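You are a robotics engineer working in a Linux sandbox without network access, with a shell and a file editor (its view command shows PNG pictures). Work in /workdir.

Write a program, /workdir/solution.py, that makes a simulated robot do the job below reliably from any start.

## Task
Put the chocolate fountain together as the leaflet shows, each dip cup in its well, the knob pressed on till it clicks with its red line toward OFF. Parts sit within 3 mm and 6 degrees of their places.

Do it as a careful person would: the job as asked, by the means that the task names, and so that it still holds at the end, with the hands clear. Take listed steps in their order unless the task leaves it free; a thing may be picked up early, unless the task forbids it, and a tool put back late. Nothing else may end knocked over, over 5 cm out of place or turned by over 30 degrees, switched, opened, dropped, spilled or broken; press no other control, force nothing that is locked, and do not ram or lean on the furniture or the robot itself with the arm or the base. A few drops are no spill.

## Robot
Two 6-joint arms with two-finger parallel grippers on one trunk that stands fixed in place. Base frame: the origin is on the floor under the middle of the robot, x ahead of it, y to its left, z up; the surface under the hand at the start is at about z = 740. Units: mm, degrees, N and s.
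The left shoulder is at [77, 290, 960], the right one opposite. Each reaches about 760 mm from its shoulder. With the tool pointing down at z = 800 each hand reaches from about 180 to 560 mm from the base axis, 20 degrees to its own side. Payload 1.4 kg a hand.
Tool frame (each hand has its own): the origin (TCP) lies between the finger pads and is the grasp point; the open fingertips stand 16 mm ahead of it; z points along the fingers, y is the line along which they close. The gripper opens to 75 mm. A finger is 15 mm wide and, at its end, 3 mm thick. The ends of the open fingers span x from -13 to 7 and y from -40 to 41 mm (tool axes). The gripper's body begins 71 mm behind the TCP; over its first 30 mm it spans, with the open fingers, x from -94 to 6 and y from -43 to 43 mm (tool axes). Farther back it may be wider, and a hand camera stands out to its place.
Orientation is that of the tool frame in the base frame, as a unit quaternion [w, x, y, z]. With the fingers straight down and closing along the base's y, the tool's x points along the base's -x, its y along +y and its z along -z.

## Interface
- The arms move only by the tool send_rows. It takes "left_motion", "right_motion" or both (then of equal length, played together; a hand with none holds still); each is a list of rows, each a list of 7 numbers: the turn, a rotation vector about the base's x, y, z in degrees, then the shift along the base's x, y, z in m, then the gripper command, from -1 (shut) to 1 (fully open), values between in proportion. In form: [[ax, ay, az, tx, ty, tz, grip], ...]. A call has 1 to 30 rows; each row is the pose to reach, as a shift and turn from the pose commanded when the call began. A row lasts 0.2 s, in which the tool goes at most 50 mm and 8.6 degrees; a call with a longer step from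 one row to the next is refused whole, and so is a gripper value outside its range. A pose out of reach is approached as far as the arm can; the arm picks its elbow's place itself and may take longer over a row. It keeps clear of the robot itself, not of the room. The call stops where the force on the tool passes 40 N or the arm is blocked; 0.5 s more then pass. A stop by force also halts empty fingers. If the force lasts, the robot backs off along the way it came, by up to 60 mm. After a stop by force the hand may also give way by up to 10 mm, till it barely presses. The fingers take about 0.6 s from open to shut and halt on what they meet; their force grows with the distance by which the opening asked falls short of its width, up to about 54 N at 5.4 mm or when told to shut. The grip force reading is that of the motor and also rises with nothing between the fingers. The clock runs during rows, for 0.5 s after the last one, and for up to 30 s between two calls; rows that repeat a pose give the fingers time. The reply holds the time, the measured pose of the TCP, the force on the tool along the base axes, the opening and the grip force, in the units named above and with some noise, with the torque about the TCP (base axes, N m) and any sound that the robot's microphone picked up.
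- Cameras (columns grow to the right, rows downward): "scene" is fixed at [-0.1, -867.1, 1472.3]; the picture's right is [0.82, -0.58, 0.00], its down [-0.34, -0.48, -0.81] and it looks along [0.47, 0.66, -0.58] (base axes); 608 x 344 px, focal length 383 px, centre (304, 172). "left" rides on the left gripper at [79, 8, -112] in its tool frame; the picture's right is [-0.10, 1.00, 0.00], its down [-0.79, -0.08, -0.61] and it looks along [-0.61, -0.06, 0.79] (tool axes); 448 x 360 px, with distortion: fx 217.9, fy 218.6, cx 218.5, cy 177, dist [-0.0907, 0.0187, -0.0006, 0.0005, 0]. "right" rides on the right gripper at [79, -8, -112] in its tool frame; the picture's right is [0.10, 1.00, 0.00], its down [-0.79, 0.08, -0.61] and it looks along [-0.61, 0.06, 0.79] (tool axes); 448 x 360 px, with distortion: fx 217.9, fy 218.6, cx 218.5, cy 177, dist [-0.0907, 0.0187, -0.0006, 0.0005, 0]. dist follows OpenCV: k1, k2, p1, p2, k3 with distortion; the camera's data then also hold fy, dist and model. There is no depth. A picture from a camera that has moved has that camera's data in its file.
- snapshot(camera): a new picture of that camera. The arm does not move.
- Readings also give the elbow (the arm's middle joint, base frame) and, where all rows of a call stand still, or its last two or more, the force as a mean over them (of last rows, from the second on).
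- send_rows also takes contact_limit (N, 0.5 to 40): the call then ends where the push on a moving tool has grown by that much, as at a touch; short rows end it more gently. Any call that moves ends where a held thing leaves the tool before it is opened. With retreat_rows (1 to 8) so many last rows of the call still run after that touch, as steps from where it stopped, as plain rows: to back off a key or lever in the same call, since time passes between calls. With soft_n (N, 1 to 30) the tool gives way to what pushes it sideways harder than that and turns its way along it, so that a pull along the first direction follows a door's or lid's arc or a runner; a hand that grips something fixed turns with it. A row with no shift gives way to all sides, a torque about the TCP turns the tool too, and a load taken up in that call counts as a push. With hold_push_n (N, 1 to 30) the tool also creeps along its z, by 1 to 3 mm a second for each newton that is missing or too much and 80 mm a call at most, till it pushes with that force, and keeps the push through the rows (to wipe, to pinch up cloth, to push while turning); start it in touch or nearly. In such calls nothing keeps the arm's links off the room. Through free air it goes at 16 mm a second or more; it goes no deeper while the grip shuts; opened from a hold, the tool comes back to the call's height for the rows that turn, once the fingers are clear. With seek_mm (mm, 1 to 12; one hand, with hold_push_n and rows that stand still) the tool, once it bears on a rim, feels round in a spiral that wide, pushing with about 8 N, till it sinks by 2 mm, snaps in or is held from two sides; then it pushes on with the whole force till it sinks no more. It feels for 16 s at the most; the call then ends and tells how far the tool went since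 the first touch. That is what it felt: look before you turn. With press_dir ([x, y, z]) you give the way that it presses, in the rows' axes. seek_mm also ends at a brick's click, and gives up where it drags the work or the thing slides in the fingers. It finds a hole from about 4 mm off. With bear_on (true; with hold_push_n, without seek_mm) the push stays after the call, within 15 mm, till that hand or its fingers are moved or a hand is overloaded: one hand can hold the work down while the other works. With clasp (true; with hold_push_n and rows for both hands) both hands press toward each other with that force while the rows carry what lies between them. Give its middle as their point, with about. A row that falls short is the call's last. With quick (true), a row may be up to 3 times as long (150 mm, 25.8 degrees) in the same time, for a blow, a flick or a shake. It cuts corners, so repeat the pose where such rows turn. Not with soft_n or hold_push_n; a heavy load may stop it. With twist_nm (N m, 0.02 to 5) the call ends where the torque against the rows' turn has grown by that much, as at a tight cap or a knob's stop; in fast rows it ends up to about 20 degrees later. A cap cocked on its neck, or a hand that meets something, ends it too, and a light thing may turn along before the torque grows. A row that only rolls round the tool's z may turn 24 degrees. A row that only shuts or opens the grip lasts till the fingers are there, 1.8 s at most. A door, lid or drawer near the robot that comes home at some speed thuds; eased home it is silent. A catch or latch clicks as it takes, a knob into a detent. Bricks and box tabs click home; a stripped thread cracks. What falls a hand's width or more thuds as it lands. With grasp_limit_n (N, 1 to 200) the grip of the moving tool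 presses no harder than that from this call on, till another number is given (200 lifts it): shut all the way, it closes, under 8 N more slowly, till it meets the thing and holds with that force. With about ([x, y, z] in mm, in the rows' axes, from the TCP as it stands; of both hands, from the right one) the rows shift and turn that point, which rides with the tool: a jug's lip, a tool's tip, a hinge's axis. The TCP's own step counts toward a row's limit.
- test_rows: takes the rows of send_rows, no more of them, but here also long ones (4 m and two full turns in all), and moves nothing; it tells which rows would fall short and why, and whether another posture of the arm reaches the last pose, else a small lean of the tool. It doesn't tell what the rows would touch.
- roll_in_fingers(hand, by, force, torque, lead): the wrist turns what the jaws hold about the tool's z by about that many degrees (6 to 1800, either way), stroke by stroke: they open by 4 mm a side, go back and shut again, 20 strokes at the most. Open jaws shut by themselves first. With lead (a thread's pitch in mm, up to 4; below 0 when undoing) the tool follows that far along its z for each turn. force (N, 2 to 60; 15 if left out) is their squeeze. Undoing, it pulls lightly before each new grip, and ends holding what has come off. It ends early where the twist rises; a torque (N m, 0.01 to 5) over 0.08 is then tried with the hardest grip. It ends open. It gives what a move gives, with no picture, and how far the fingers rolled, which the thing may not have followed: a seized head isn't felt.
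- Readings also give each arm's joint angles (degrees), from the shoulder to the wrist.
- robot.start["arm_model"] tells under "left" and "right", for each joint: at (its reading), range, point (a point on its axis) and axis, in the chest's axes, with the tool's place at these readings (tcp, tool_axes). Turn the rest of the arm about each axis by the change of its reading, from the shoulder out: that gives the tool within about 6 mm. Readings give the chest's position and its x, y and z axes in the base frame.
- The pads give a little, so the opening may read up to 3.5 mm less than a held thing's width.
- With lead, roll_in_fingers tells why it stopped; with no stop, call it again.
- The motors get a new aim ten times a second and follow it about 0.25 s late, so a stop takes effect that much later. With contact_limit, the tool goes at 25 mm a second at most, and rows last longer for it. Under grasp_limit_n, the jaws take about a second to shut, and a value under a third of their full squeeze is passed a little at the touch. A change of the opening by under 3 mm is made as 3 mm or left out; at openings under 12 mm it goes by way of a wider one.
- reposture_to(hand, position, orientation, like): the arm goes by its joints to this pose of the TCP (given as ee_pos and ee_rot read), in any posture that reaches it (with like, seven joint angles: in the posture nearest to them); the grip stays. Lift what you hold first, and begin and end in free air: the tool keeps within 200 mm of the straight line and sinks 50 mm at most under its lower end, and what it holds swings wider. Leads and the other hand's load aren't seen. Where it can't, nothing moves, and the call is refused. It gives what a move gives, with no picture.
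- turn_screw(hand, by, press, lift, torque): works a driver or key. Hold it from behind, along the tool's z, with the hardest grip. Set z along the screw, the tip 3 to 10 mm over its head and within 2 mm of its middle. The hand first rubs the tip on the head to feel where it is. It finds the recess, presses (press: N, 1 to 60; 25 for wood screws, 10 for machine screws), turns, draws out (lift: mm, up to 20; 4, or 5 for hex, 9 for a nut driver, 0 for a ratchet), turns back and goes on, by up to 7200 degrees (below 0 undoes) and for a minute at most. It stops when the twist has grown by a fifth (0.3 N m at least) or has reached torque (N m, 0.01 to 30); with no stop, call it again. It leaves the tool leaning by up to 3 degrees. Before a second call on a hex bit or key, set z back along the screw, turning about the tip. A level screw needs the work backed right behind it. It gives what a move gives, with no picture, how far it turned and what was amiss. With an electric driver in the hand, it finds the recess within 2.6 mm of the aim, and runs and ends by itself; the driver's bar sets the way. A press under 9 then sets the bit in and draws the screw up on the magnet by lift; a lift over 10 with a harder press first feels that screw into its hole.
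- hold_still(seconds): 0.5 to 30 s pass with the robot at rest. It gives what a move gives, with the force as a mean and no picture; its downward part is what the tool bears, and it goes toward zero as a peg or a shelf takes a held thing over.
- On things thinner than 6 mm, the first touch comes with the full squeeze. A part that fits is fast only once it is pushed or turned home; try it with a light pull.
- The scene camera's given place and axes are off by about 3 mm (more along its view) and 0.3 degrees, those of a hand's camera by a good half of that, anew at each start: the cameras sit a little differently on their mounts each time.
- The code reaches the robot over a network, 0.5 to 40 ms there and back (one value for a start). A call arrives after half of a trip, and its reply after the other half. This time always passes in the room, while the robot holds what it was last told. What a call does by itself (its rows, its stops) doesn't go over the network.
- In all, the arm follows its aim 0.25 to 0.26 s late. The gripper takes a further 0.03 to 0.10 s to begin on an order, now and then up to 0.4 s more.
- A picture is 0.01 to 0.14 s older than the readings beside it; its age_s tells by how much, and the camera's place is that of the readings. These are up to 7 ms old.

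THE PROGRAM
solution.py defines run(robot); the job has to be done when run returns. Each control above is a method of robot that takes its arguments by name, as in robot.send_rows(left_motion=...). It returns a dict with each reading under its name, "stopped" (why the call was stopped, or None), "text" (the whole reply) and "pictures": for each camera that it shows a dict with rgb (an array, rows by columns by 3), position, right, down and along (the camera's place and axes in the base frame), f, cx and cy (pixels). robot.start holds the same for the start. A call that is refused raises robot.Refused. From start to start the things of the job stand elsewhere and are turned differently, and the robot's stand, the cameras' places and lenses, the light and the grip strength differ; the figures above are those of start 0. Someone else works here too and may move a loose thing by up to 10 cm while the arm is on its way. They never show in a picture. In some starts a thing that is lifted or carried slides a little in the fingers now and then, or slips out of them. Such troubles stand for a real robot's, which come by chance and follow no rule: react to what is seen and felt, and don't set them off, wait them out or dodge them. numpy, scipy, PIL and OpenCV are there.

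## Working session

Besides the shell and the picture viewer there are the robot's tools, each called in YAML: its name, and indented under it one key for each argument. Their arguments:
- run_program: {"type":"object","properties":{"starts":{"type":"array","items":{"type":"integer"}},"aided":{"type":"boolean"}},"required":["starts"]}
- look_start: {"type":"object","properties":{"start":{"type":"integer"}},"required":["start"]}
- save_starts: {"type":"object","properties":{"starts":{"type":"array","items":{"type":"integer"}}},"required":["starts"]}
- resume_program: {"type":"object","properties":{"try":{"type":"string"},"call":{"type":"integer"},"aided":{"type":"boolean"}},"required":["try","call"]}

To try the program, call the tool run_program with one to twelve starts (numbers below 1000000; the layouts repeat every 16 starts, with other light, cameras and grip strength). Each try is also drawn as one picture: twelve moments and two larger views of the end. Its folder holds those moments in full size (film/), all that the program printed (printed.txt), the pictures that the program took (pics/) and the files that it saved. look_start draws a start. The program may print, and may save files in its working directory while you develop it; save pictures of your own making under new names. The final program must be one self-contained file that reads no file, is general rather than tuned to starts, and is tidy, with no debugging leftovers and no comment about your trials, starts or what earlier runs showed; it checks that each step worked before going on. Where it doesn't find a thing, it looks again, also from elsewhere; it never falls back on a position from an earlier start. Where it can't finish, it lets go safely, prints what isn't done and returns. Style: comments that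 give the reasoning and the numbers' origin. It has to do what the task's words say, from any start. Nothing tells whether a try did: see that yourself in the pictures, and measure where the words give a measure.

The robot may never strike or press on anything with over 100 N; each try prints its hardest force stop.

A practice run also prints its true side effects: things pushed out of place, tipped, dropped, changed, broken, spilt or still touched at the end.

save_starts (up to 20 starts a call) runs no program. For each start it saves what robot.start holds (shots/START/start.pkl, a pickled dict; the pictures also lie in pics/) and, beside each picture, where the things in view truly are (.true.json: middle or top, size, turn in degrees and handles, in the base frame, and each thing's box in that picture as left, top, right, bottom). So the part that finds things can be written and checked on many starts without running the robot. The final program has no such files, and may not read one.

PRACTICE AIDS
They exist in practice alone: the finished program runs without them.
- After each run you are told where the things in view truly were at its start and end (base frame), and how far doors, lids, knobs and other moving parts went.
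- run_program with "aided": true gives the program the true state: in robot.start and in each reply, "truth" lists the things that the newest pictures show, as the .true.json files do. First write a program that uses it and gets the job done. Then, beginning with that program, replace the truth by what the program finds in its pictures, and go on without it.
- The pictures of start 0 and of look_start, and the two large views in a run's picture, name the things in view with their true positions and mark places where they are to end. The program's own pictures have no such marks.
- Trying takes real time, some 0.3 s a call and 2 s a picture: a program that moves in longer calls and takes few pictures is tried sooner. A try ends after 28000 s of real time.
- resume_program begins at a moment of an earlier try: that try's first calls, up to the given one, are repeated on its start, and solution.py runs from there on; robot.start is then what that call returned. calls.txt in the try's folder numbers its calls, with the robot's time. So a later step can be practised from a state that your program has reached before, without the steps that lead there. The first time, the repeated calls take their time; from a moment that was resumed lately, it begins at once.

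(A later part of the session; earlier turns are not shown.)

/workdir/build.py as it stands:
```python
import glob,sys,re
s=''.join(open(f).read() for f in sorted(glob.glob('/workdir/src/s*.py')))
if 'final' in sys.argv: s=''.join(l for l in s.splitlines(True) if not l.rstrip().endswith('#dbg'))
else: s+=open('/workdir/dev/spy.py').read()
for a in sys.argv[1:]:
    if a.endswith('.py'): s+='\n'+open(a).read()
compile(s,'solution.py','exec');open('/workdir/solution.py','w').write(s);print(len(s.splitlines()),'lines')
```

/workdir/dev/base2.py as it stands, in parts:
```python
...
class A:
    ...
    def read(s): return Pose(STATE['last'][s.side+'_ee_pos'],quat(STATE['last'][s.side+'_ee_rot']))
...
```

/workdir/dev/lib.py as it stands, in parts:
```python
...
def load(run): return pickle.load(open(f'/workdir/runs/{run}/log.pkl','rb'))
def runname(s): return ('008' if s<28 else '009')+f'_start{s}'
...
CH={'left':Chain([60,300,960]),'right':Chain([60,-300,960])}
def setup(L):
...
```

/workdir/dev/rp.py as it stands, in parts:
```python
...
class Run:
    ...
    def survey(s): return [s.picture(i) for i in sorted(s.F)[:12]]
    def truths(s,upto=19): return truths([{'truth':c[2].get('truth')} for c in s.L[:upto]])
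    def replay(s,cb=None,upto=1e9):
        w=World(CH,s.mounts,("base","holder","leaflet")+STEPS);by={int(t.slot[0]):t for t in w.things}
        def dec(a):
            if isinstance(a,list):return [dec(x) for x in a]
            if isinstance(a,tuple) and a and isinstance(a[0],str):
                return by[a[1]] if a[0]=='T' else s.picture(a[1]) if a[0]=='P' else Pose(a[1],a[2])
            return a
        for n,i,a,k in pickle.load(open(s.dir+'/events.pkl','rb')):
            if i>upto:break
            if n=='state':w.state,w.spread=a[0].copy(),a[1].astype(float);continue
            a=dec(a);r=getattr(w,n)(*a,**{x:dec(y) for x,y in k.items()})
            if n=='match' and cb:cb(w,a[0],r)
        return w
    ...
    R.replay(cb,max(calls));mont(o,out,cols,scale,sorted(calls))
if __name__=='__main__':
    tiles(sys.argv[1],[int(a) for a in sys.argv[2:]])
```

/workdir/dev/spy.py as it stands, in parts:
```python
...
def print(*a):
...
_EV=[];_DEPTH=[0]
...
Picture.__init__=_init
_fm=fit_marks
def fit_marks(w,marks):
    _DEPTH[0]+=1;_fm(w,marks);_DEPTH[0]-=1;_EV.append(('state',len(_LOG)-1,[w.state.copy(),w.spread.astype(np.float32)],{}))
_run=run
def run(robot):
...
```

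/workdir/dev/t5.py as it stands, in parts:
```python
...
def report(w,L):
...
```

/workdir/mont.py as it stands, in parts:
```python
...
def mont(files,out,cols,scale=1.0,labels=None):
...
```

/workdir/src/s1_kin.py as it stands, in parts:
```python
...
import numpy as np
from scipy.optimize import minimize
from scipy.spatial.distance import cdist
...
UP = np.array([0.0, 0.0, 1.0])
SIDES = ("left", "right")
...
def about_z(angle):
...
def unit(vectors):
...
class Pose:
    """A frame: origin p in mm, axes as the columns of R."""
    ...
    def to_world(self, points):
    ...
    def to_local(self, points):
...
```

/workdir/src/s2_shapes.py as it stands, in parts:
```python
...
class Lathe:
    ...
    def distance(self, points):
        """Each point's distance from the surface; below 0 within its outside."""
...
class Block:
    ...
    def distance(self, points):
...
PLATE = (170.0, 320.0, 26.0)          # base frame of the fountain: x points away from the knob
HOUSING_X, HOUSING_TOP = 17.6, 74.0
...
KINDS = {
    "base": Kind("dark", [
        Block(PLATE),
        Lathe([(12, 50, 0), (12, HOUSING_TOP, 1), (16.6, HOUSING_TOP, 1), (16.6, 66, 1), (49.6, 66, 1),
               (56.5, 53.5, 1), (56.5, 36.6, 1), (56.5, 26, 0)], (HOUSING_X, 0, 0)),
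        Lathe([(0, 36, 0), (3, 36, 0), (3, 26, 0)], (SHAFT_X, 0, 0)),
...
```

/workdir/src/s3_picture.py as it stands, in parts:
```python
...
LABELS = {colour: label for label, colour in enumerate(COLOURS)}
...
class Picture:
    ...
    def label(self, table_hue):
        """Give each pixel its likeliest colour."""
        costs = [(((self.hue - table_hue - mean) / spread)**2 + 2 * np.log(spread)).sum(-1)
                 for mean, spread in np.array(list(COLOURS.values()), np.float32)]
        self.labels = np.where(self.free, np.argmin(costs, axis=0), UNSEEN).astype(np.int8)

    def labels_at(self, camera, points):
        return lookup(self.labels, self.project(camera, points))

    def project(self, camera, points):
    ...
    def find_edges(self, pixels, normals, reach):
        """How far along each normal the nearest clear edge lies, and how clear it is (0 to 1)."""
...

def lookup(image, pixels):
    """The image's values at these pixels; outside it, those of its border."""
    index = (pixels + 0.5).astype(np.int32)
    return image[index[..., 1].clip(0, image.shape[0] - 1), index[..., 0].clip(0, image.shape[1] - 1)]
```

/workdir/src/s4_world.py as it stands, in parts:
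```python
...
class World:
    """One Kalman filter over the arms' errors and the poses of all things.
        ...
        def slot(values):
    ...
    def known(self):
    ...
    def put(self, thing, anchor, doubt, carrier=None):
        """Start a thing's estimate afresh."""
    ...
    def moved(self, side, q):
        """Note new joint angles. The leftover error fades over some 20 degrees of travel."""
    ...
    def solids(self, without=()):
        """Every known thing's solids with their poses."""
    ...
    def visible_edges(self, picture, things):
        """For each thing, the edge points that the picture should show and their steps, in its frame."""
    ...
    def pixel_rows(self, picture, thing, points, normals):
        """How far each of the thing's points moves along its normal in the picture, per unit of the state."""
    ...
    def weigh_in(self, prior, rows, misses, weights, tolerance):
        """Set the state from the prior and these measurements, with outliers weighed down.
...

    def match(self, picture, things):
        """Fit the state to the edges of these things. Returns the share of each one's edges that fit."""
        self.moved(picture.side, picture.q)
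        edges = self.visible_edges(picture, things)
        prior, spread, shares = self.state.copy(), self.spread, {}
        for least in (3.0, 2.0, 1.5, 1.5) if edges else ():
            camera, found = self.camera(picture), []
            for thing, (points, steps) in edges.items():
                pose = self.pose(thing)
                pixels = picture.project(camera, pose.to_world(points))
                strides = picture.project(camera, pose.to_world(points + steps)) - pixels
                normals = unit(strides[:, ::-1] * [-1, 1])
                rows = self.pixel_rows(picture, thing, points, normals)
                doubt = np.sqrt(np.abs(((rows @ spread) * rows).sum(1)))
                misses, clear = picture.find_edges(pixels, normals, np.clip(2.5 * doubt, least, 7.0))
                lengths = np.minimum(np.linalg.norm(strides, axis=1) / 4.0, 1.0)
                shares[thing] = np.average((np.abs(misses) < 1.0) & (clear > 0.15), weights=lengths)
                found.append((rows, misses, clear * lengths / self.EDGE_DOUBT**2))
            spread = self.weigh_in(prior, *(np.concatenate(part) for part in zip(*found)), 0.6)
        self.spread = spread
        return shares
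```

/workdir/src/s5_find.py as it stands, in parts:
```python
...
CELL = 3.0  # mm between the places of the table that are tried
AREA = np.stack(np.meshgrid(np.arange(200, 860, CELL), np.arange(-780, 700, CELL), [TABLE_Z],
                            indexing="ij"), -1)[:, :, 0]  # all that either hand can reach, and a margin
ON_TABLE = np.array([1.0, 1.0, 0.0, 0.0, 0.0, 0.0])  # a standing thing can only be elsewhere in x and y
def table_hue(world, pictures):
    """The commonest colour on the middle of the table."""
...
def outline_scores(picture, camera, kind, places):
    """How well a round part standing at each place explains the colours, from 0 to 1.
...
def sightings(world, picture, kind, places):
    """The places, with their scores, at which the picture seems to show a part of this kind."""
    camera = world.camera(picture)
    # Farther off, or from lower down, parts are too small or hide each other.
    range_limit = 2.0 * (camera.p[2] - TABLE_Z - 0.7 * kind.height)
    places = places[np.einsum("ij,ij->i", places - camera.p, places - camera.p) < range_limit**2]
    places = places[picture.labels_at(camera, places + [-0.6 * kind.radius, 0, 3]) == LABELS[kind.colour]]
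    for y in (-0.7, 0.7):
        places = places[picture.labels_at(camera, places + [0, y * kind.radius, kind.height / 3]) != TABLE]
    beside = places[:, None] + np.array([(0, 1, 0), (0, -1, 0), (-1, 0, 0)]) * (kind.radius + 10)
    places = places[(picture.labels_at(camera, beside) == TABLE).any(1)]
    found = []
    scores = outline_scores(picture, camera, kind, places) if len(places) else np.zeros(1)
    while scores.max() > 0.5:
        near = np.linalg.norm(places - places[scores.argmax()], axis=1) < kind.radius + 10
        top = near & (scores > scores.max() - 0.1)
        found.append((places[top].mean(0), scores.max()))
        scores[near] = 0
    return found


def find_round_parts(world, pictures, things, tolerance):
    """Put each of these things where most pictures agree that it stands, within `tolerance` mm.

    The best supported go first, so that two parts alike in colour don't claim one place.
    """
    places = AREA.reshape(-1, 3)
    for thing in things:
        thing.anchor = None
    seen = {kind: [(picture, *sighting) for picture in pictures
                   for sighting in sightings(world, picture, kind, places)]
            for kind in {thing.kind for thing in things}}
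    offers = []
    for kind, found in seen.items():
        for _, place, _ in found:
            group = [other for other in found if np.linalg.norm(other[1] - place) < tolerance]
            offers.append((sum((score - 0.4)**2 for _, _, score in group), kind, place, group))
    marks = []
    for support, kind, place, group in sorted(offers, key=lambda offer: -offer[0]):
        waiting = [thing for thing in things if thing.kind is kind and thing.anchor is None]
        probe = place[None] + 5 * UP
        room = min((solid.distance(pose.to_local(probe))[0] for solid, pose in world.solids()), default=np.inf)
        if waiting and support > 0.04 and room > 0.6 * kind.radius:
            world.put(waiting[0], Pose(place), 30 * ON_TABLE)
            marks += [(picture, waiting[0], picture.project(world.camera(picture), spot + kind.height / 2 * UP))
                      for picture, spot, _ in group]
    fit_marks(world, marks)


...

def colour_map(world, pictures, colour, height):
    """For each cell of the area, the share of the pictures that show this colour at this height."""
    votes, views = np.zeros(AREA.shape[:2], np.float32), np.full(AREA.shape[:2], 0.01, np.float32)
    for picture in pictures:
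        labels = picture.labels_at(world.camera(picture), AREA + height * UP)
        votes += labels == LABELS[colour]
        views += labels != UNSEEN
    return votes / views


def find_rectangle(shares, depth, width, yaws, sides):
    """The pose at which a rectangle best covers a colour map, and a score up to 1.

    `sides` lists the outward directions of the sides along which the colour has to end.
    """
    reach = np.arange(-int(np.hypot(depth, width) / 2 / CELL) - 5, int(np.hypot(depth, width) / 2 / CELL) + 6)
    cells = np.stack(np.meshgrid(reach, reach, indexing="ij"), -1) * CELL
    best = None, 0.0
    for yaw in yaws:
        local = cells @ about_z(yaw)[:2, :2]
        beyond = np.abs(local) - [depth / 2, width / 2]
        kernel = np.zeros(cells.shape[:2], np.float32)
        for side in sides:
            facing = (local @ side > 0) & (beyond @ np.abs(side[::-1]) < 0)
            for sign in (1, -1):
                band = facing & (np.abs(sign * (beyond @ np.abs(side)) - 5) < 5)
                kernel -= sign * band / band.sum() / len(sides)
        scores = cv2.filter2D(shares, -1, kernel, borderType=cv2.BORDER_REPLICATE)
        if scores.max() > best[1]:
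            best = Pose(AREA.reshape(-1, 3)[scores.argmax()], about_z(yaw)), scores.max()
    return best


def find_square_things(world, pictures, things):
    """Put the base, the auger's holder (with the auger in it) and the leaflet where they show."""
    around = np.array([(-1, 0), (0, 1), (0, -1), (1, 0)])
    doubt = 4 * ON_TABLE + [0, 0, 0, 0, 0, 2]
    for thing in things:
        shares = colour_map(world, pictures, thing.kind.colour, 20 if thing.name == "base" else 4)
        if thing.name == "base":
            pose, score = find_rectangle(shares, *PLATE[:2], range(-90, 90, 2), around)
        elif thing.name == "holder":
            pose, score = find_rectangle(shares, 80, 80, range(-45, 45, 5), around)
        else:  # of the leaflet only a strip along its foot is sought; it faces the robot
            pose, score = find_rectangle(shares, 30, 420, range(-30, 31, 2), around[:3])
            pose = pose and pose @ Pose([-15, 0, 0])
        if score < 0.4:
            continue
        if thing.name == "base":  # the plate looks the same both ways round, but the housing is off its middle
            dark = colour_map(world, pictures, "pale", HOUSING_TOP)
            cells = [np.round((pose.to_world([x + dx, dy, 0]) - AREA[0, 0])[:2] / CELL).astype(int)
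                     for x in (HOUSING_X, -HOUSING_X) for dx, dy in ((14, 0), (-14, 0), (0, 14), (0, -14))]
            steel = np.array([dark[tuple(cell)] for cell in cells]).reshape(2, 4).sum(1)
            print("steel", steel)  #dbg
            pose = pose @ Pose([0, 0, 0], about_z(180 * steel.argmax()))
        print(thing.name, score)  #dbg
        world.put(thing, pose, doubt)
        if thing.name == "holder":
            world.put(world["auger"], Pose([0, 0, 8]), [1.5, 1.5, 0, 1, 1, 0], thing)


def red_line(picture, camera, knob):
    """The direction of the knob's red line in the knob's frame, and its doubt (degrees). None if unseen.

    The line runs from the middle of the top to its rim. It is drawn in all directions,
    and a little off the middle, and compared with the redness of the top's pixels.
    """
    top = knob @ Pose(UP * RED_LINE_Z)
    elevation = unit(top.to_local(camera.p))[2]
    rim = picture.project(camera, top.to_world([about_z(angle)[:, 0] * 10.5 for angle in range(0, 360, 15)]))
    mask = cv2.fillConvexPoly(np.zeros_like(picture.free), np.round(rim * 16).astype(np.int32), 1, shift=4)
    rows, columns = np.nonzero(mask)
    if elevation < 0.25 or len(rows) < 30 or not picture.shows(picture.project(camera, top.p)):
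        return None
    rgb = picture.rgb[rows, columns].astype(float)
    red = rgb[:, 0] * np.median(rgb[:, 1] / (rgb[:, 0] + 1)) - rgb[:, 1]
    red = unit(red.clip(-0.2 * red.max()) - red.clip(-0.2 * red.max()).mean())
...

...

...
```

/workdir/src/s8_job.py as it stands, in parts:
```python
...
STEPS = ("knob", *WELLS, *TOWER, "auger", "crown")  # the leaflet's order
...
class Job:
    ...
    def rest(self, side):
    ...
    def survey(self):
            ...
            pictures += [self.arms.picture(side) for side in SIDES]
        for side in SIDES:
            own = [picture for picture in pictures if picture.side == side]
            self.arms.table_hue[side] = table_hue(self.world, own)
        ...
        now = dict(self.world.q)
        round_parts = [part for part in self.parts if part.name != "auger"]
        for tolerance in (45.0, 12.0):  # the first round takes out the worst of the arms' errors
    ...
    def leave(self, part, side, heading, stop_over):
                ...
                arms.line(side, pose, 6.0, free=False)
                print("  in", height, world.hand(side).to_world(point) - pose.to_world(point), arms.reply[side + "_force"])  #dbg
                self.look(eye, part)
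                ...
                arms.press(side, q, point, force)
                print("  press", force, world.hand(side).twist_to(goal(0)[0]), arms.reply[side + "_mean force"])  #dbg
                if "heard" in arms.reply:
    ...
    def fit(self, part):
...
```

View /workdir/v/a.png

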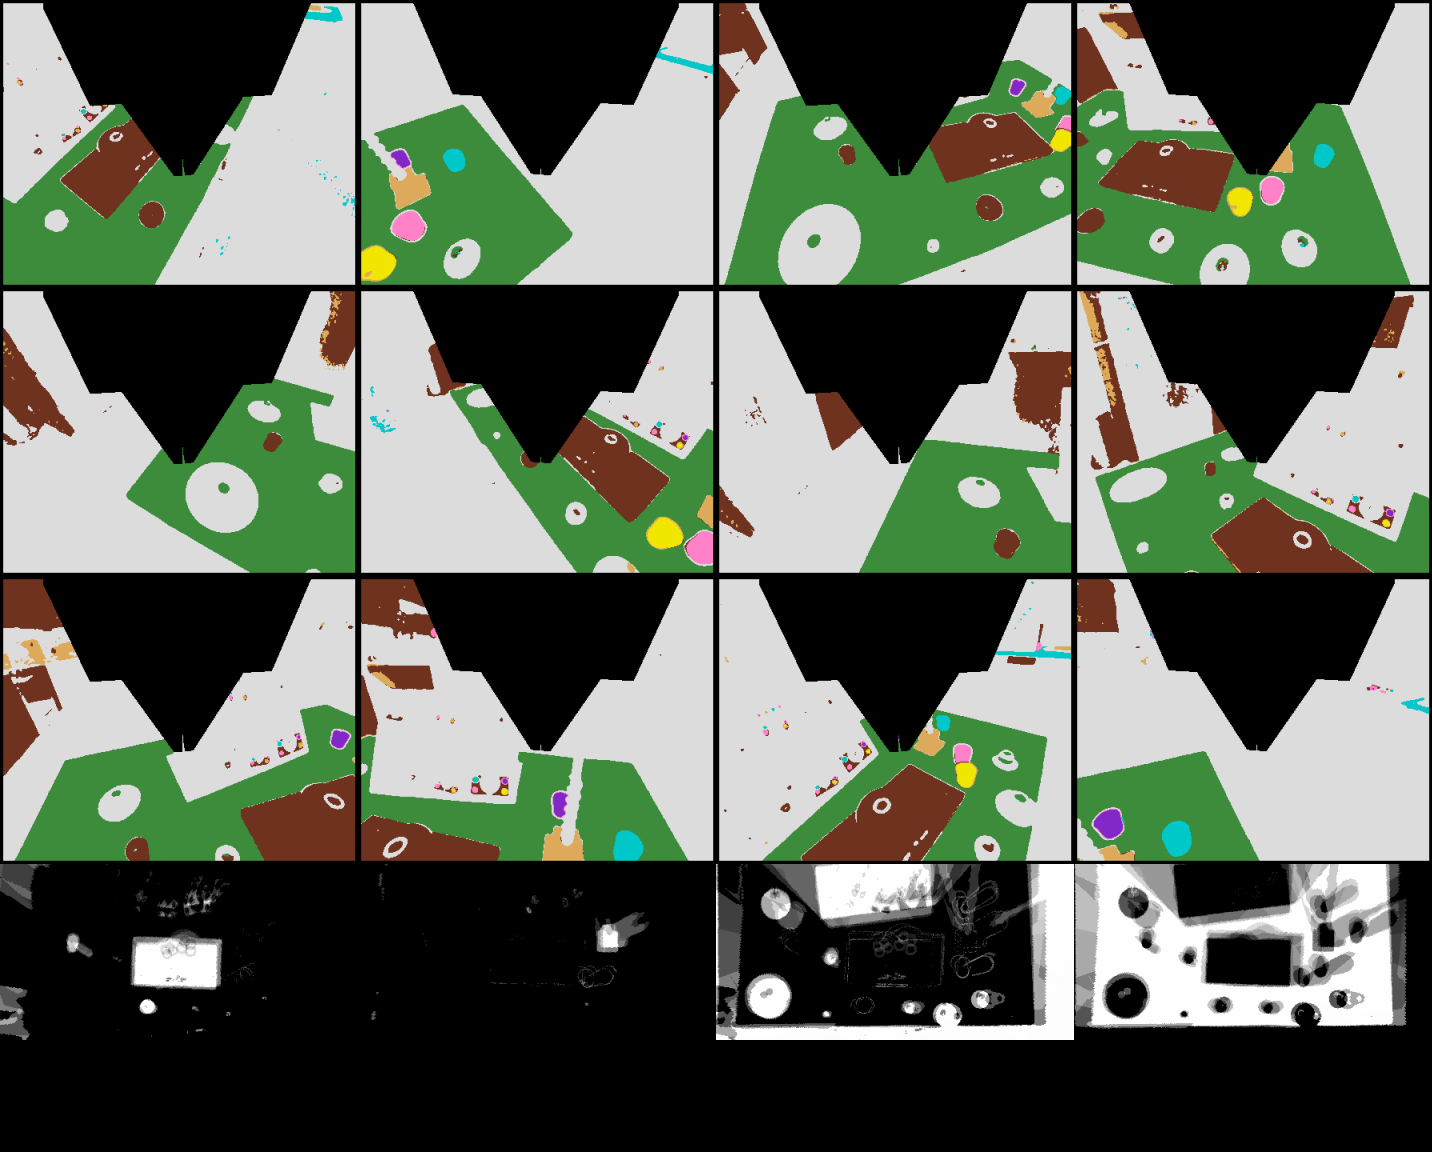

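```bash
cd /workdir; cat > dev/ed.py <<'E'
def sub(f,a,b,n=1):
    f='/workdir/'+f;s=open(f).read();assert a in s,(f,a);open(f,'w').write(s.replace(a,b) if n==0 else s.replace(a,b,n))
def cut(f,a,b,new):
    f='/workdir/'+f;s=open(f).read();i=s.index(a);j=s.index(b,i) if b else len(s);open(f,'w').write(s[:i]+new+s[j:])
E
cd dev; python3 - <<'E'
from ed import *
sub('src/s3_picture.py','''

def lookup(''','''
    def find_outline(self, colour, pixels, normals, reach):
        """Like find_edges, but only for a thing's outline against the table, which can be told from far off."""
        outward = np.where(((pixels - pixels.mean(0)) * normals).sum(1) < 0, -1.0, 1.0)[:, None]
        normals, offsets = normals * outward, np.arange(-24.0, 25.0)
        outermost = (pixels @ normals.T).max(0) - (pixels * normals).sum(1) < 1.0
        labels = lookup(self.labels, pixels[:, None] + normals[:, None] * offsets[:, None])
        inside, outside = (sliding_window_view(labels == LABELS[name], 4, axis=1).mean(2) for name in (colour, "table"))
        steps, offsets = inside[:, :-5] * outside[:, 5:], offsets[4:-4]
        best = np.arange(len(pixels)), (steps * np.exp(-0.2 * (offsets / reach[:, None])**2)
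                                        * (np.abs(offsets) <= reach[:, None])).argmax(1)
        return offsets[best[1]] * outward[:, 0], (steps[best] > 0.5) * outermost


def lookup(''')
sub('src/s1_kin.py','from scipy.optimize','from numpy.lib.stride_tricks import sliding_window_view\nfrom scipy.optimize')
cut('src/s4_world.py','    def match(',None,'''    def match(self, picture, things, rough=False):
        """Fit the state to the edges of these things. Returns the share of each one's edges that fit.

        A rough fit goes by their outlines against the table alone, and reaches three times as far.
        """
        self.moved(picture.side, picture.q)
        edges = self.visible_edges(picture, things)
        prior, spread, shares = self.state.copy(), self.spread, {}
        scale = 3.0 if rough else 1.0
        for least in (3.0, 2.0, 1.5, 1.5) if edges else ():
            camera, found = self.camera(picture), []
            for thing, (points, steps) in edges.items():
                pose = self.pose(thing)
                pixels = picture.project(camera, pose.to_world(points))
                strides = picture.project(camera, pose.to_world(points + steps)) - pixels
                normals = unit(strides[:, ::-1] * [-1, 1])
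                rows = self.pixel_rows(picture, thing, points, normals)
                reach = np.clip(2.5 * np.sqrt(np.abs(((rows @ spread) * rows).sum(1))), least * scale, 7.0 * scale)
                misses, clear = (picture.find_outline(thing.kind.colour, pixels, normals, reach) if rough
                                 else picture.find_edges(pixels, normals, reach))
                lengths = np.minimum(np.linalg.norm(strides, axis=1) / 4.0, 1.0)
                shares[thing] = np.average((np.abs(misses) < scale) & (clear > 0.15), weights=lengths)
                found.append((rows, misses, clear * lengths / (scale * self.EDGE_DOUBT)**2))
            spread = self.weigh_in(prior, *(np.concatenate(part) for part in zip(*found)), 0.6 * scale)
        self.spread = spread
        return shares
''')
cut('src/s5_find.py','def find_round_parts','def colour_map','''def find_round_parts(world, pictures, things):
    """Put each of these things where most pictures agree that it stands, if anywhere.

    The best supported go first, so that two parts alike in colour don't claim one place.
    """
    places = AREA.reshape(-1, 3)
    for thing in things:
        thing.anchor = None
    offers = []
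    for kind in {thing.kind for thing in things}:
        found = [sighting for picture in pictures for sighting in sightings(world, picture, kind, places)]
        for place, _ in found:
            spots, scores = zip(*(other for other in found if np.linalg.norm(other[0] - place) < 15))
            offers.append((((np.array(scores) - 0.4)**2).sum(), kind, np.mean(spots, axis=0)))
    for support, kind, place in sorted(offers, key=lambda offer: -offer[0]):
        waiting = [thing for thing in things if thing.kind is kind and thing.anchor is None]
        probe = place[None] + 5 * UP
        room = min((solid.distance(pose.to_local(probe))[0] for solid, pose in world.solids()), default=np.inf)
        if waiting and support > 0.04 and room > 0.6 * kind.radius:
            world.put(waiting[0], Pose(place), 6 * ON_TABLE)
            print(waiting[0].name[:6], round(support, 2))  #dbg


''')
cut('src/s5_find.py','def find_square_things','def red_line','''def find_square_thing(world, pictures, thing):
    """Put the base, the auger's holder or the leaflet where it shows, if anywhere."""
    around = np.array([(-1, 0), (0, 1), (0, -1), (1, 0)])
    shares = colour_map(world, pictures, thing.kind.colour, 20 if thing.name == "base" else 4)
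    if thing.name == "base":
        pose, score = find_rectangle(shares, *PLATE[:2], range(-90, 90, 2), around)
    elif thing.name == "holder":
        pose, score = find_rectangle(shares, 80, 80, range(-45, 45, 5), around)
    else:  # of the leaflet only a strip along its foot is sought; it faces the robot
        pose, score = find_rectangle(shares, 30, 420, range(-30, 31, 2), around[:3])
        pose = pose and pose @ Pose([-15, 0, 0])
    print(thing.name, round(score, 2))  #dbg
    if score < 0.2:
        return
    if thing.name == "base":  # the plate looks the same both ways round, but the housing's steel ring is off its middle
        steel = colour_map(world, pictures, "pale", HOUSING_TOP)
        apart = np.linalg.norm(AREA[:, :, None] - pose.to_world([[HOUSING_X, 0, 0], [-HOUSING_X, 0, 0]]), axis=-1)
        rings = [steel[np.abs(apart[..., way] - 13) < 5].mean() for way in (0, 1)]
        print("steel", np.round(rings, 2) * 100)  #dbg
        pose = pose @ Pose([0, 0, 0], about_z(180 * np.argmax(rings)))
    world.put(thing, pose, 6 * ON_TABLE + [0, 0, 0, 0, 0, 2])


def find_all(world, pictures):
    """Find every thing, and the arms' errors with them.

    At first the pictures disagree by centimetres. The base is found all the same; fitting to
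    it brings them near enough for the small parts, and fitting to these does the rest.
    """
    start, round_parts = world.spread.copy(), [thing for thing in world.things[3:] if thing.name != "auger"]
    for stage in range(3):
        world.spread = start.copy()  # the same pictures must not count twice
        for thing in world.things:
            thing.anchor = None
        for thing in world.things[:3 if stage else 1]:
            find_square_thing(world, pictures, thing)
        find_round_parts(world, pictures, round_parts if stage else [])
        for picture in pictures:
            world.match(picture, [thing for thing in world.known() if thing.name != "leaflet" or stage == 2], rough=stage < 2)
        if HOOK: HOOK(stage)  #dbg
HOOK = None  #dbg


''')
cut('src/s8_job.py','        round_parts = [part','        for side in SIDES:\n            self.world.moved(side, now','''        find_all(self.world, pictures)
        self.world.put(self.world["auger"], Pose([0, 0, 8]), [1.5, 1.5, 0, 1, 1, 0], self.world["holder"])
''')
cut('dev/spy.py','_fm=fit_marks','_run=run','''_fa=find_all
def find_all(w,pics):
    _DEPTH[0]+=1;_fa(w,pics);_DEPTH[0]-=1
    for t in w.known():_EV.append(('put',len(_LOG)-1,[('T',int(t.slot[0])),('F',t.anchor.p,t.anchor.R),np.zeros(6)],{}))
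    _EV.append(('state',len(_LOG)-1,[w.state.copy(),w.spread.copy(),dict(w.q)],{}))
''')
sub('dev/rp.py',"w.state,w.spread=a[0].copy(),a[1].astype(float);","w.state,w.spread,w.q=a[0].copy(),a[1].astype(float),dict(a[2]);")
E
cat > t8.py <<'E'
import lib
from rp import *
import t5
from multiprocessing import Pool
def job(name):
  f=io.StringIO();t0=time.time()
  with contextlib.redirect_stdout(f):
    if name.isdigit():
        L=load(runname(int(name)));w,pics=setup(L);pics=[p for p in pics if p.tag=='survey'];mounts=w.mounts
    else:
        R=Run(name);pics=R.survey();mounts=R.mounts;L=[{'truth':c[2].get('truth')} for c in R.L[:19]]
    w=World(CH,mounts,("base","holder","leaflet")+STEPS)
    for sd in SIDES:
        h=table_hue(w,[p for p in pics if p.side==sd])
        for p in pics:
            if p.side==sd:p.label(h)
    lib.HOOK=(lambda st:print('@'+(t5.report(w,L).replace('MISSING auger','') if st==2 or (st and V) else '')+'@'))
    find_all(w,pics)
  s=f.getvalue().replace('\n','; ').split('@')
  return f"{name} {time.time()-t0:.0f}s "+('\n  '.join(s) if V else s[0]+s[-3]+'\n   '+s[-2])
V='-v' in sys.argv
if __name__=='__main__':
    for r in Pool(2).imap(job,[a for a in sys.argv[1:] if a!='-v'] or [str(i) for i in range(16,32)]):print(r,flush=True)
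E
export OMP_NUM_THREADS=1 OPENBLAS_NUM_THREADS=1; python3 t8.py -v 014_start1 014_start0
```

```text
014_start1 11s base 0.2; steel [7. 3.]; 
  
  ; base 0.54; steel [71.  1.]; holder 0.6; leaflet 0.55; large  1.25; short  1.08; teal c 1.03; yellow 1.01; crown 1.0; small  0.86; short  0.85; long s 0.72; basin 0.72; pink c 0.42; knob 0.37; purple 0.2; medium 0.12; 
  gauge [-3.7  13.74] 1.8: base 3.1/-0.3 basi 1.5 long 1.4 larg 2.6 shor 1.7 medi 2.3 shor 0.7 smal 1.1  crow 0.3 pink 1.8 teal 2.0 yell 2.0 purp 0.8 knob 1.7 hold 0.3 leaf 6.1/0.2
  ; base 0.59; steel [68.  4.]; holder 0.58; leaflet 0.58; large  1.25; teal c 1.19; short  1.16; yellow 1.09; crown 0.94; basin 0.84; short  0.81; small  0.78; pink c 0.58; long s 0.52; knob 0.35; medium 0.12; purple 0.11; 
  gauge [-4.19 13.92] 1.8: base 0.5/-0.6 basi 0.5 long 0.8 larg 1.0 shor 0.8 medi 1.5 shor 2.0 smal 1.5  crow 0.7 pink 2.5 teal 3.0 yell 0.8 purp 2.1 knob 0.9 hold 2.3 leaf 3.0/0.2
  ; 
014_start0 11s base 0.27; steel [19.  6.]; 
  
  ; base 0.51; steel [64.  0.]; holder 0.52; leaflet 0.64; large  1.64; short  1.56; knob 1.31; crown 1.28; teal c 1.22; short  1.17; small  0.99; long s 0.99; basin 0.97; yellow 0.97; medium 0.59; pink c 0.23; purple 0.22; 
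  gauge [-6.29 -3.84] -0.2: base 2.0/0.2 basi 0.3 long 1.3 larg 3.0 shor 1.5 medi 0.8 shor 1.5 smal 2.7  crow 1.4 pink 1.4 teal 5.4 yell 1.2 purp 1.8 knob 0.7 leaf 4.4/0.2 hold 4.0
  ; base 0.55; steel [64.  0.]; holder 0.51; leaflet 0.65; short  1.56; large  1.48; knob 1.31; teal c 1.27; crown 1.22; short  1.19; yellow 1.08; small  0.97; basin 0.94; long s 0.86; medium 0.64; purple 0.26; pink c 0.25; 
  gauge [-7.4  -3.43] -0.2: base 0.2/0.1 basi 2.9 long 1.5 larg 1.9 shor 0.2 medi 0.6 shor 0.5 smal 1.3  crow 1.0 pink 1.2 teal 2.7 yell 0.5 purp 1.2 knob 1.7 leaf 3.5/-0.5 hold 1.2
  ; 
```

```bash
cd /workdir/dev; python3 - <<'E'
from ed import *
sub('src/s5_find.py','''    reach = np.arange(-int(np.hypot(depth, width) / 2 / CELL) - 5, int(np.hypot(depth, width) / 2 / CELL) + 6)
    cells = np.stack(np.meshgrid(reach, reach, indexing="ij"), -1) * CELL
''','''    band = max(10.0, depth / 6)  # so wide a strip inside each side is compared with one outside
    reach = int((np.hypot(depth, width) / 2 + band) / CELL)
    cells = np.moveaxis(np.mgrid[-reach:reach + 1, -reach:reach + 1], 0, -1) * CELL
''')
sub('src/s5_find.py','''                band = facing & (np.abs(sign * (beyond @ np.abs(side)) - 5) < 5)
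                kernel -= sign * band / band.sum() / len(sides)''','''                strip = facing & (np.abs(sign * (beyond @ np.abs(side)) - band / 2) < band / 2)
                kernel -= sign * strip / strip.sum() / len(sides)''')
sub('src/s8_job.py','arms.reply[side + "_mean force"]','arms.reply[side + "_force"]')
E
export OMP_NUM_THREADS=1 OPENBLAS_NUM_THREADS=1; python3 t8.py 014_start1 $(seq 16 31) | sed -E 's/; (large|short|teal|yellow|crown|basin|small|pink|long|knob|medium|purple)[a-z ]* (0\.[3-9]|[1-9]\.)[0-9]*//g' | cut -c1-260
```

```text
014_start1 11s base 0.37; steel [14. 12.]; ; base 0.82; steel [71.  4.]; holder 0.67; leaflet 0.56; purple 0.16; medium 0.12; 
   gauge [-9.48 -0.62] -0.1: base 0.6/-0.6 basi 0.6 long 0.7 larg 1.3 shor 0.5 medi 4.9 shor 1.4 smal 1.5  crow 0.6 pink 2.8 teal 3.0 yell 1.6 purp 2.0 knob 0.5 hold 2.0 leaf 3.2/0.1
16 11s base 0.54; steel [16.  3.]; ; base 0.79; steel [62.  0.]; holder 0.58; leaflet 0.67; purple 0.24; 
   gauge [-8.04 -3.58] -0.0: base 0.4/0.0 basi 3.3 long 0.4 larg 1.9 shor 0.2 medi 0.8 shor 0.9 smal 1.3  crow 0.5 pink 0.9 teal 2.6 yell 0.5 purp 0.9 knob 1.4 leaf 2.7/-0.4 hold 1.5
17 10s base 0.41; steel [15. 10.]; ; base 0.82; steel [65.  2.]; holder 0.66; leaflet 0.59; purple 0.08; 
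   gauge [-6.08  0.53] -0.0: base 1.0/-0.6 basi 4.1 long 2.2 larg 3.1 shor 0.5 medi 2.1 shor 1.7 smal 1.6  crow 1.5 pink 1.4 teal 2.1 yell 1.2 purp 1.7 knob 1.3 hold 2.3 leaf 2.7/-0.0
18 10s base 0.67; steel [35.  1.]; ; base 0.76; steel [65.  1.]; holder 0.61; leaflet 0.56; 
   gauge [-3.15  0.08] -0.1: base 0.0/-0.1 basi 1.2 long 0.8 larg 0.2 shor 1.4 medi 1.4 shor 0.8 smal 1.6  crow 1.2 pink 1.1 teal 0.2 yell 1.7 MISSING purple cup knob 0.8 hold 1.5
19 10s base 0.62; steel [40.  5.]; ; base 0.79; steel [71.  1.]; holder 0.57; leaflet 0.68; purple 0.16; 
   gauge [-1.47  2.79] 0.7: base 0.4/-0.1 basi 1.3 long 1.1 larg 0.5 shor 2.1 medi 1.3 shor 6.4 smal 1.5  crow 1.4 pink 1.9 teal 1.3 yell 0.5 purp 0.9 knob 1.3 hold 1.2 leaf 4.0/-0.7
20 10s base 0.52; steel [17.  2.]; ; base 0.77; steel [61.  1.]; holder 0.57; leaflet 0.56; purple 0.21; pink c 0.2; 
   gauge [-4.13 -6.67] -0.3: base 0.2/-0.4 basi 1.0 long 1.0 larg 2.5 shor 0.8 medi 1.1 shor 1.4 smal 1.6  crow 1.3 pink 1.9 teal 2.8 yell 1.3 purp 0.9 knob 1.9 hold 1.5 leaf 4.2/-0.2
21 11s base 0.43; steel [22.  2.]; ; base 0.8; steel [82.  2.]; holder 0.64; leaflet 0.49; pink c 0.19; purple 0.1; 
   gauge [-10.87  -2.61] 0.1: base 1.1/-0.5 basi 0.8 long 0.8 larg 2.1 shor 0.2 medi 1.6 shor 1.7 smal 2.1  crow 1.2 pink 2.4 teal 3.8 yell 2.1 purp 1.9 knob 1.5 hold 2.5 leaf 2.5/0.6
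22 11s base 0.6; steel [18. 34.]; ; base 0.78; steel [13. 77.]; holder 0.53; leaflet 0.57; 
   gauge [1.43 8.98] 0.5: base 0.8/-0.1 basi 1.5 long 1.7 larg 1.3 shor 0.5 medi 1.9 shor 0.8 smal 1.7  crow 0.8 pink 1.6 teal 1.3 yell 1.3 purp 2.0 knob 2.1 hold 2.5 leaf 4.2/0.2
23 11s base 0.46; steel [24.  3.]; ; base 0.78; steel [74.  1.]; holder 0.57; leaflet 0.63; pink c 0.29; 
   gauge [-2.15  5.49] 0.5: base 1.0/-0.6 basi 3.4 long 2.7 larg 1.9 shor 0.7 medi 1.8 shor 2.1 smal 1.8  crow 1.1 pink 0.6 teal 0.8 yell 2.6 purp 0.3 knob 2.3 hold 1.1 leaf 3.0/-0.6
24 10s base 0.56; steel [43. 16.]; ; base 0.79; steel [72.  1.]; holder 0.66; leaflet 0.53; 
   gauge [4.52 3.97] -0.2: base 0.4/-0.1 basi 0.8 long 0.6 larg 0.5 shor 0.7 medi 0.7 shor 0.9 smal 1.5  crow 1.5 pink 0.7 teal 1.7 yell 1.0 purp 1.5 knob 0.4 hold 1.4 leaf 3.8/-0.7
25 10s base 0.59; steel [36.  3.]; ; base 0.79; steel [67.  1.]; holder 0.6; leaflet 0.58; purple 0.19; 
   gauge [-6.01  0.68] 0.4: base 0.3/-0.1 basi 0.5 long 0.6 larg 0.3 shor 0.5 medi 1.4 shor 0.8 smal 0.9  crow 1.4 pink 1.3 teal 1.5 yell 0.7 purp 0.9 knob 1.4 hold 1.4 leaf 4.1/0.2
26 10s base 0.47; steel [31.  5.]; ; base 0.77; steel [73.  3.]; holder 0.6; leaflet 0.6; 
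   gauge [-4.11  0.04] 0.2: base 0.6/0.1 basi 1.0 long 0.6 larg 0.7 shor 1.7 medi 1.6 shor 3.7 smal 1.6  crow 2.2 pink 2.5 teal 1.2 yell 1.4 purp 0.7 knob 1.1 hold 1.1 leaf 4.1/-0.3
27 10s base 0.35; steel [11.  5.]; ; base 0.81; steel [54.  6.]; holder 0.61; leaflet 0.59; 
   gauge [ 1.72 -0.3 ] -0.3: base 0.6/0.4 basi 0.6 long 1.5 larg 1.3 shor 0.9 medi 0.7 shor 1.6 smal 1.0  crow 0.9 pink 0.8 teal 0.9 yell 2.1 purp 1.5 knob 1.5 hold 1.2 leaf 4.2/0.1
28 10s base 0.68; steel [45.  5.]; ; base 0.78; steel [74.  2.]; holder 0.63; leaflet 0.55; pink c 0.11; 
   gauge [-0.92 -4.47] 0.1: base 0.7/-0.3 basi 0.9 long 0.7 larg 1.3 shor 0.6 medi 1.5 shor 1.4 smal 2.5  crow 2.0 pink 2.1 teal 4.8 yell 2.7 purp 0.3 knob 0.7 hold 1.1 leaf 4.3/0.3
29 10s base 0.4; steel [16.  5.]; ; base 0.79; steel [71.  2.]; holder 0.64; leaflet 0.53; 
   gauge [-1.06  8.62] 0.9: base 0.6/-0.0 basi 0.7 long 0.6 larg 0.4 shor 0.4 medi 0.7 shor 0.7 smal 1.1  crow 0.6 pink 0.4 teal 1.4 yell 0.5 purp 1.1 knob 0.7 hold 1.0 leaf 2.3/-0.3
30 10s base 0.6; steel [44.  0.]; ; base 0.79; steel [68.  0.]; holder 0.59; leaflet 0.57; 
   gauge [-2.35  3.65] 0.4: base 0.4/-0.0 basi 0.3 long 0.2 larg 1.0 shor 0.6 medi 0.7 shor 2.1 smal 1.0  crow 1.6 pink 0.7 teal 3.2 yell 0.2 purp 0.4 knob 1.7 hold 2.0 leaf 4.2/0.2
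31 10s base 0.61; steel [30.  0.]; ; base 0.81; steel [66.  2.]; holder 0.64; leaflet 0.48; 
   gauge [-5.85  2.19] 0.1: base 0.4/-0.3 basi 1.2 long 0.3 larg 0.8 shor 1.4 medi 0.5 shor 0.2 smal 1.2  crow 0.9 pink 1.1 teal 1.0 yell 0.5 purp 1.2 knob 0.8 hold 1.1 leaf 2.8/-0.5
```

```bash
cd /workdir/dev; python3 - <<'E'
from rp import *
L=load(runname(18));w,pics=setup(L);pics=[p for p in pics if p.tag=='survey'];o=[]
PAL=np.array([(60,140,60),(220,220,220),(30,50,110),(90,170,220),(200,200,0),(200,130,255),(200,40,130),(0,230,240),(0,0,0)],np.uint8)
for sd in SIDES:
    h=table_hue(w,[p for p in pics if p.side==sd])
    for p in pics:
        if p.side==sd:p.label(h)
for p in pics:
    if (p.labels==LABELS['purple']).sum()>100:o+=[p.rgb[::-1,::-1,::-1].copy(),PAL[p.labels][::-1,::-1].copy()]
mont(o,'../v/a.png',4,.8);print([(n,P.p) for n,P in truths(L) if 'cup' in n or n in('knob','base','holder')])
E
```

```text
[('base', array([525.,  80., 740.])), ('pink cup', array([ 426., -403.,  740.])), ('teal cup', array([ 498., -172.,  740.])), ('yellow cup', array([ 551., -410.,  740.])), ('purple cup', array([662., -75., 740.])), ('knob', array([675.,  55., 740.])), ('holder', array([ 558., -310.,  740.]))]
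```

View /workdir/v/a.png

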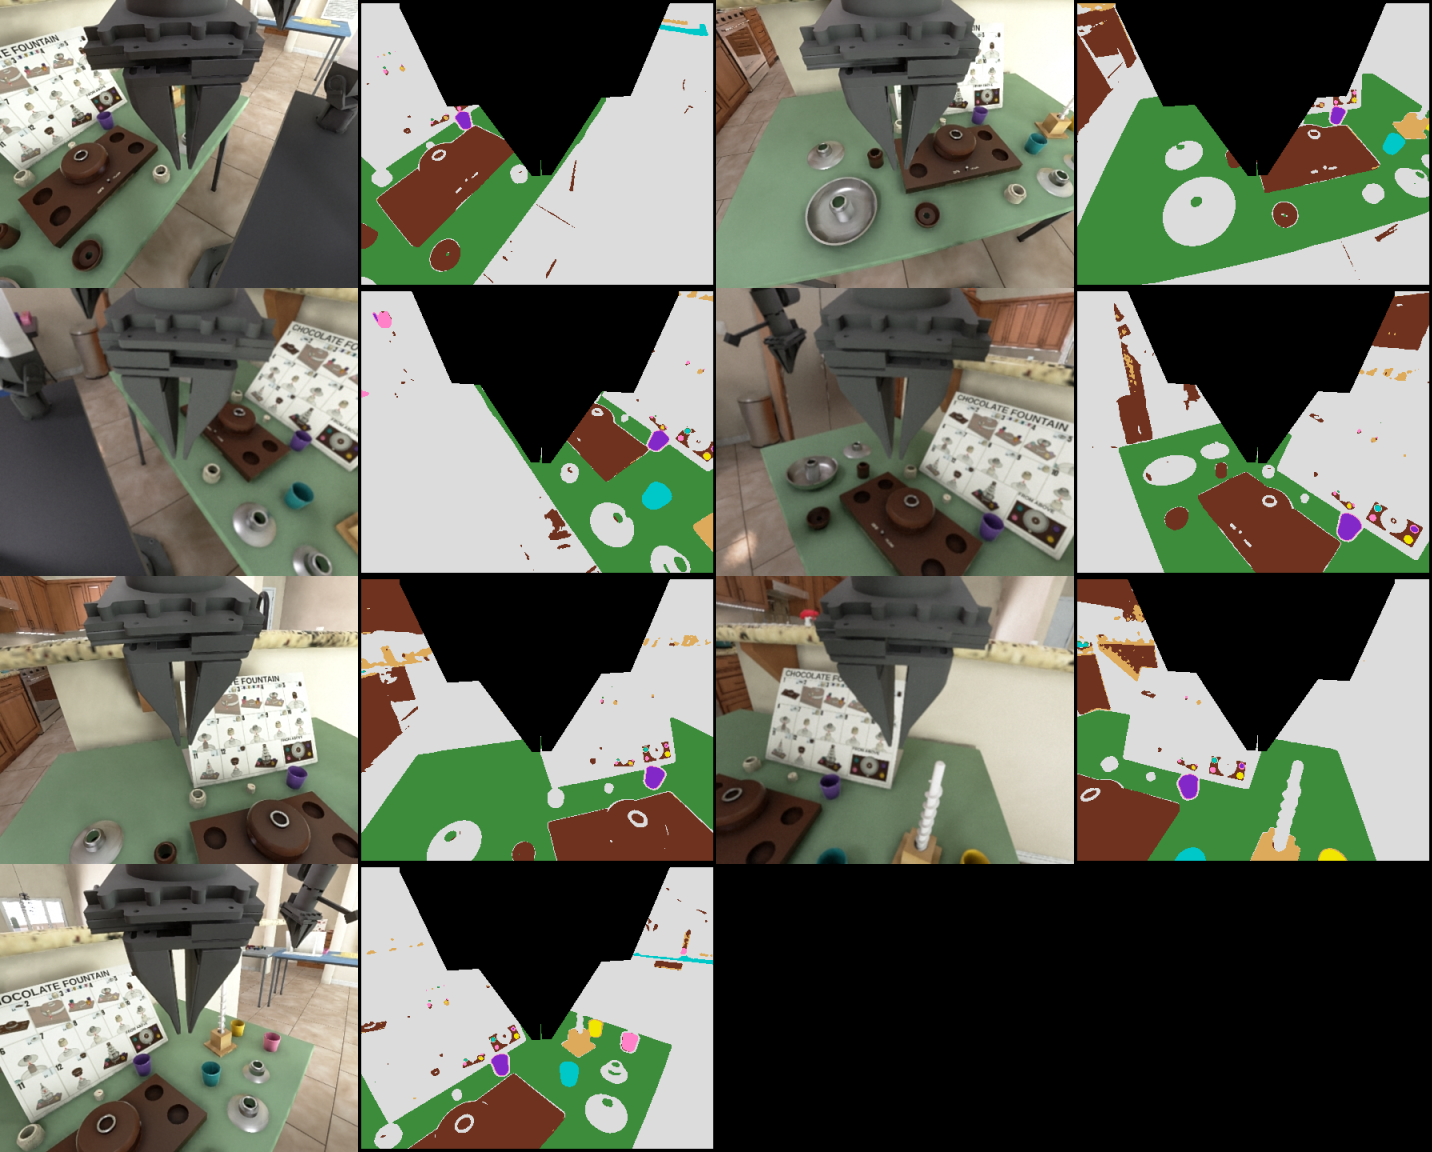

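```bash
cd /workdir/dev; python3 - <<'E'
from ed import *
sub('src/s3_picture.py','''.astype(np.int8)
''','''.astype(np.int8)
        for colour in ("pink", "purple"):  # blurred into the green table, these give a border that reads as pale
            near = cv2.dilate(np.uint8(self.labels == LABELS[colour]), np.ones((3, 3), np.uint8)) > 0
            self.labels[near & (self.labels == LABELS["pale"])] = LABELS[colour]
''')
sub('src/s5_find.py','range_limit = 2.0 *','range_limit = 2.2 *')
E
export OMP_NUM_THREADS=1 OPENBLAS_NUM_THREADS=1; python3 t8.py 014_start1 17 18 21 28 19| sed -E 's/; (large|short|teal|yellow|crown|basin|small|pink|long|knob|medium|purple)[a-z ]* (0\.[5-9]|[1-9]\.)[0-9]*//g' | cut -c1-260; cd ..; python3 build.py
```

```text
014_start1 10s base 0.37; steel [14. 12.]; ; base 0.82; steel [71.  3.]; holder 0.68; leaflet 0.56; knob 0.4; purple 0.16; medium 0.13; 
   gauge [-9.43 -1.1 ] -0.1: base 0.5/-0.6 basi 0.2 long 0.6 larg 1.0 shor 0.5 medi 5.1 shor 1.5 smal 1.7  crow 0.5 pink 2.8 teal 3.3 yell 1.5 purp 2.3 knob 0.6 hold 2.1 leaf 3.2/0.1
17 11s base 0.41; steel [15. 10.]; ; base 0.82; steel [64.  2.]; holder 0.65; leaflet 0.59; pink c 0.43; medium 0.33; purple 0.06; 
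   gauge [-6.07  0.48] -0.1: base 1.0/-0.6 basi 4.1 long 2.2 larg 3.1 shor 0.5 medi 2.1 shor 1.7 smal 1.6  crow 1.5 pink 1.3 teal 2.0 yell 1.2 purp 1.7 knob 1.4 hold 2.3 leaf 2.7/-0.1
18 11s base 0.67; steel [35.  1.]; ; base 0.76; steel [65.  1.]; holder 0.61; leaflet 0.57; long s 0.43; pink c 0.2; 
   gauge [-3.22  0.28] -0.1: base 0.0/-0.1 basi 1.2 long 0.8 larg 0.2 shor 1.4 medi 1.4 shor 0.8 smal 1.7  crow 1.2 pink 1.2 teal 0.2 yell 1.7 MISSING purple cup knob 0.8 hold 1.6
21 10s base 0.43; steel [22.  2.]; ; base 0.8; steel [83.  2.]; holder 0.65; leaflet 0.5; pink c 0.11; purple 0.1; 
   gauge [-11.1   -3.35] 0.0: base 1.1/-0.5 basi 0.8 long 0.8 larg 1.7 shor 0.2 medi 1.6 shor 1.7 smal 2.2  crow 1.2 pink 2.4 teal 3.9 yell 2.0 purp 2.0 knob 1.5 hold 2.6 leaf 2.7/0.6
28 11s base 0.68; steel [45.  5.]; ; base 0.78; steel [73.  2.]; holder 0.63; leaflet 0.55; yellow 0.36; purple 0.31; pink c 0.18; 
   gauge [-0.75 -4.6 ] 0.1: base 0.7/-0.3 basi 0.9 long 0.7 larg 1.3 shor 0.6 medi 1.5 shor 1.5 smal 2.6  crow 2.0 pink 2.1 teal 4.8 yell 2.9 purp 0.4 knob 0.7 hold 1.0 leaf 4.3/0.3
19 11s base 0.62; steel [40.  5.]; ; base 0.79; steel [71.  1.]; holder 0.57; leaflet 0.68; long s 0.49; pink c 0.42; purple 0.18; 
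   gauge [-1.5   2.89] 0.7: base 0.5/-0.1 basi 1.3 long 1.1 larg 0.5 shor 2.0 medi 1.3 shor 6.5 smal 1.5  crow 1.3 pink 1.9 teal 1.3 yell 0.5 purp 1.0 knob 1.3 hold 0.8 leaf 4.0/-0.7
1504 lines
```

```bash
cd /workdir/dev; python3 - <<'E'
from rp import *
L=load(runname(18));w,pics=setup(L);pics=[p for p in pics if p.tag=='survey'];o=[]
w=World(CH,w.mounts,("base","holder","leaflet")+STEPS)
for sd in SIDES:
    h=table_hue(w,[p for p in pics if p.side==sd])
    for p in pics:
        if p.side==sd:p.label(h)
with contextlib.redirect_stdout(io.StringIO()):find_all(w,pics)
pl=AREA.reshape(-1,3);pl=pl[np.linalg.norm(pl-[659,-75,740],axis=1)<25];k=KINDS['purple cup']
for p in pics:
    c=w.camera(p);s=outline_scores(p,c,k,pl);print(s.max(),pl[s.argmax()],np.linalg.norm(c.p-pl[0])/(c.p[2]-772),sightings(w,p,k,pl))
print([(round(s.distance(P.to_local(np.array([[659,-75,745.]])))[0])) for s,P in w.solids()],w.pose(w['leaflet']).p)
E
```

```text
0.35 [659. -81. 740.] 1.8493952212549951 []
0.0 [635. -81. 740.] 1.973774583747681 []
0.38 [659. -78. 740.] 1.9144210421933694 []
0.19375 [659. -75. 740.] 1.7028218626656506 []
0.0 [635. -81. 740.] 2.2363408940984546 []
0.41999999999999993 [662. -72. 740.] 1.7284259464194622 []
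0.0 [635. -81. 740.] 2.136219556914448 []
0.5900000000000001 [662. -78. 740.] 1.4563285381776292 [(array([663., -77., 740.]), np.float64(0.5900000000000001))]
0.5399999999999999 [659. -78. 740.] 1.6887321209777544 [(array([659. , -76.5, 740. ]), np.float64(0.5399999999999999))]
0.51 [662. -75. 740.] 1.4558082226429159 [(array([662. , -73.5, 740. ]), np.float64(0.51))]
0.45999999999999996 [659. -78. 740.] 1.5434082733629226 []
0.0 [635. -81. 740.] 1.8161733765414891 []Traceback (most recent call last):
  File "<stdin>", line 12, in <module>
OverflowError: cannot convert float infinity to integer
```

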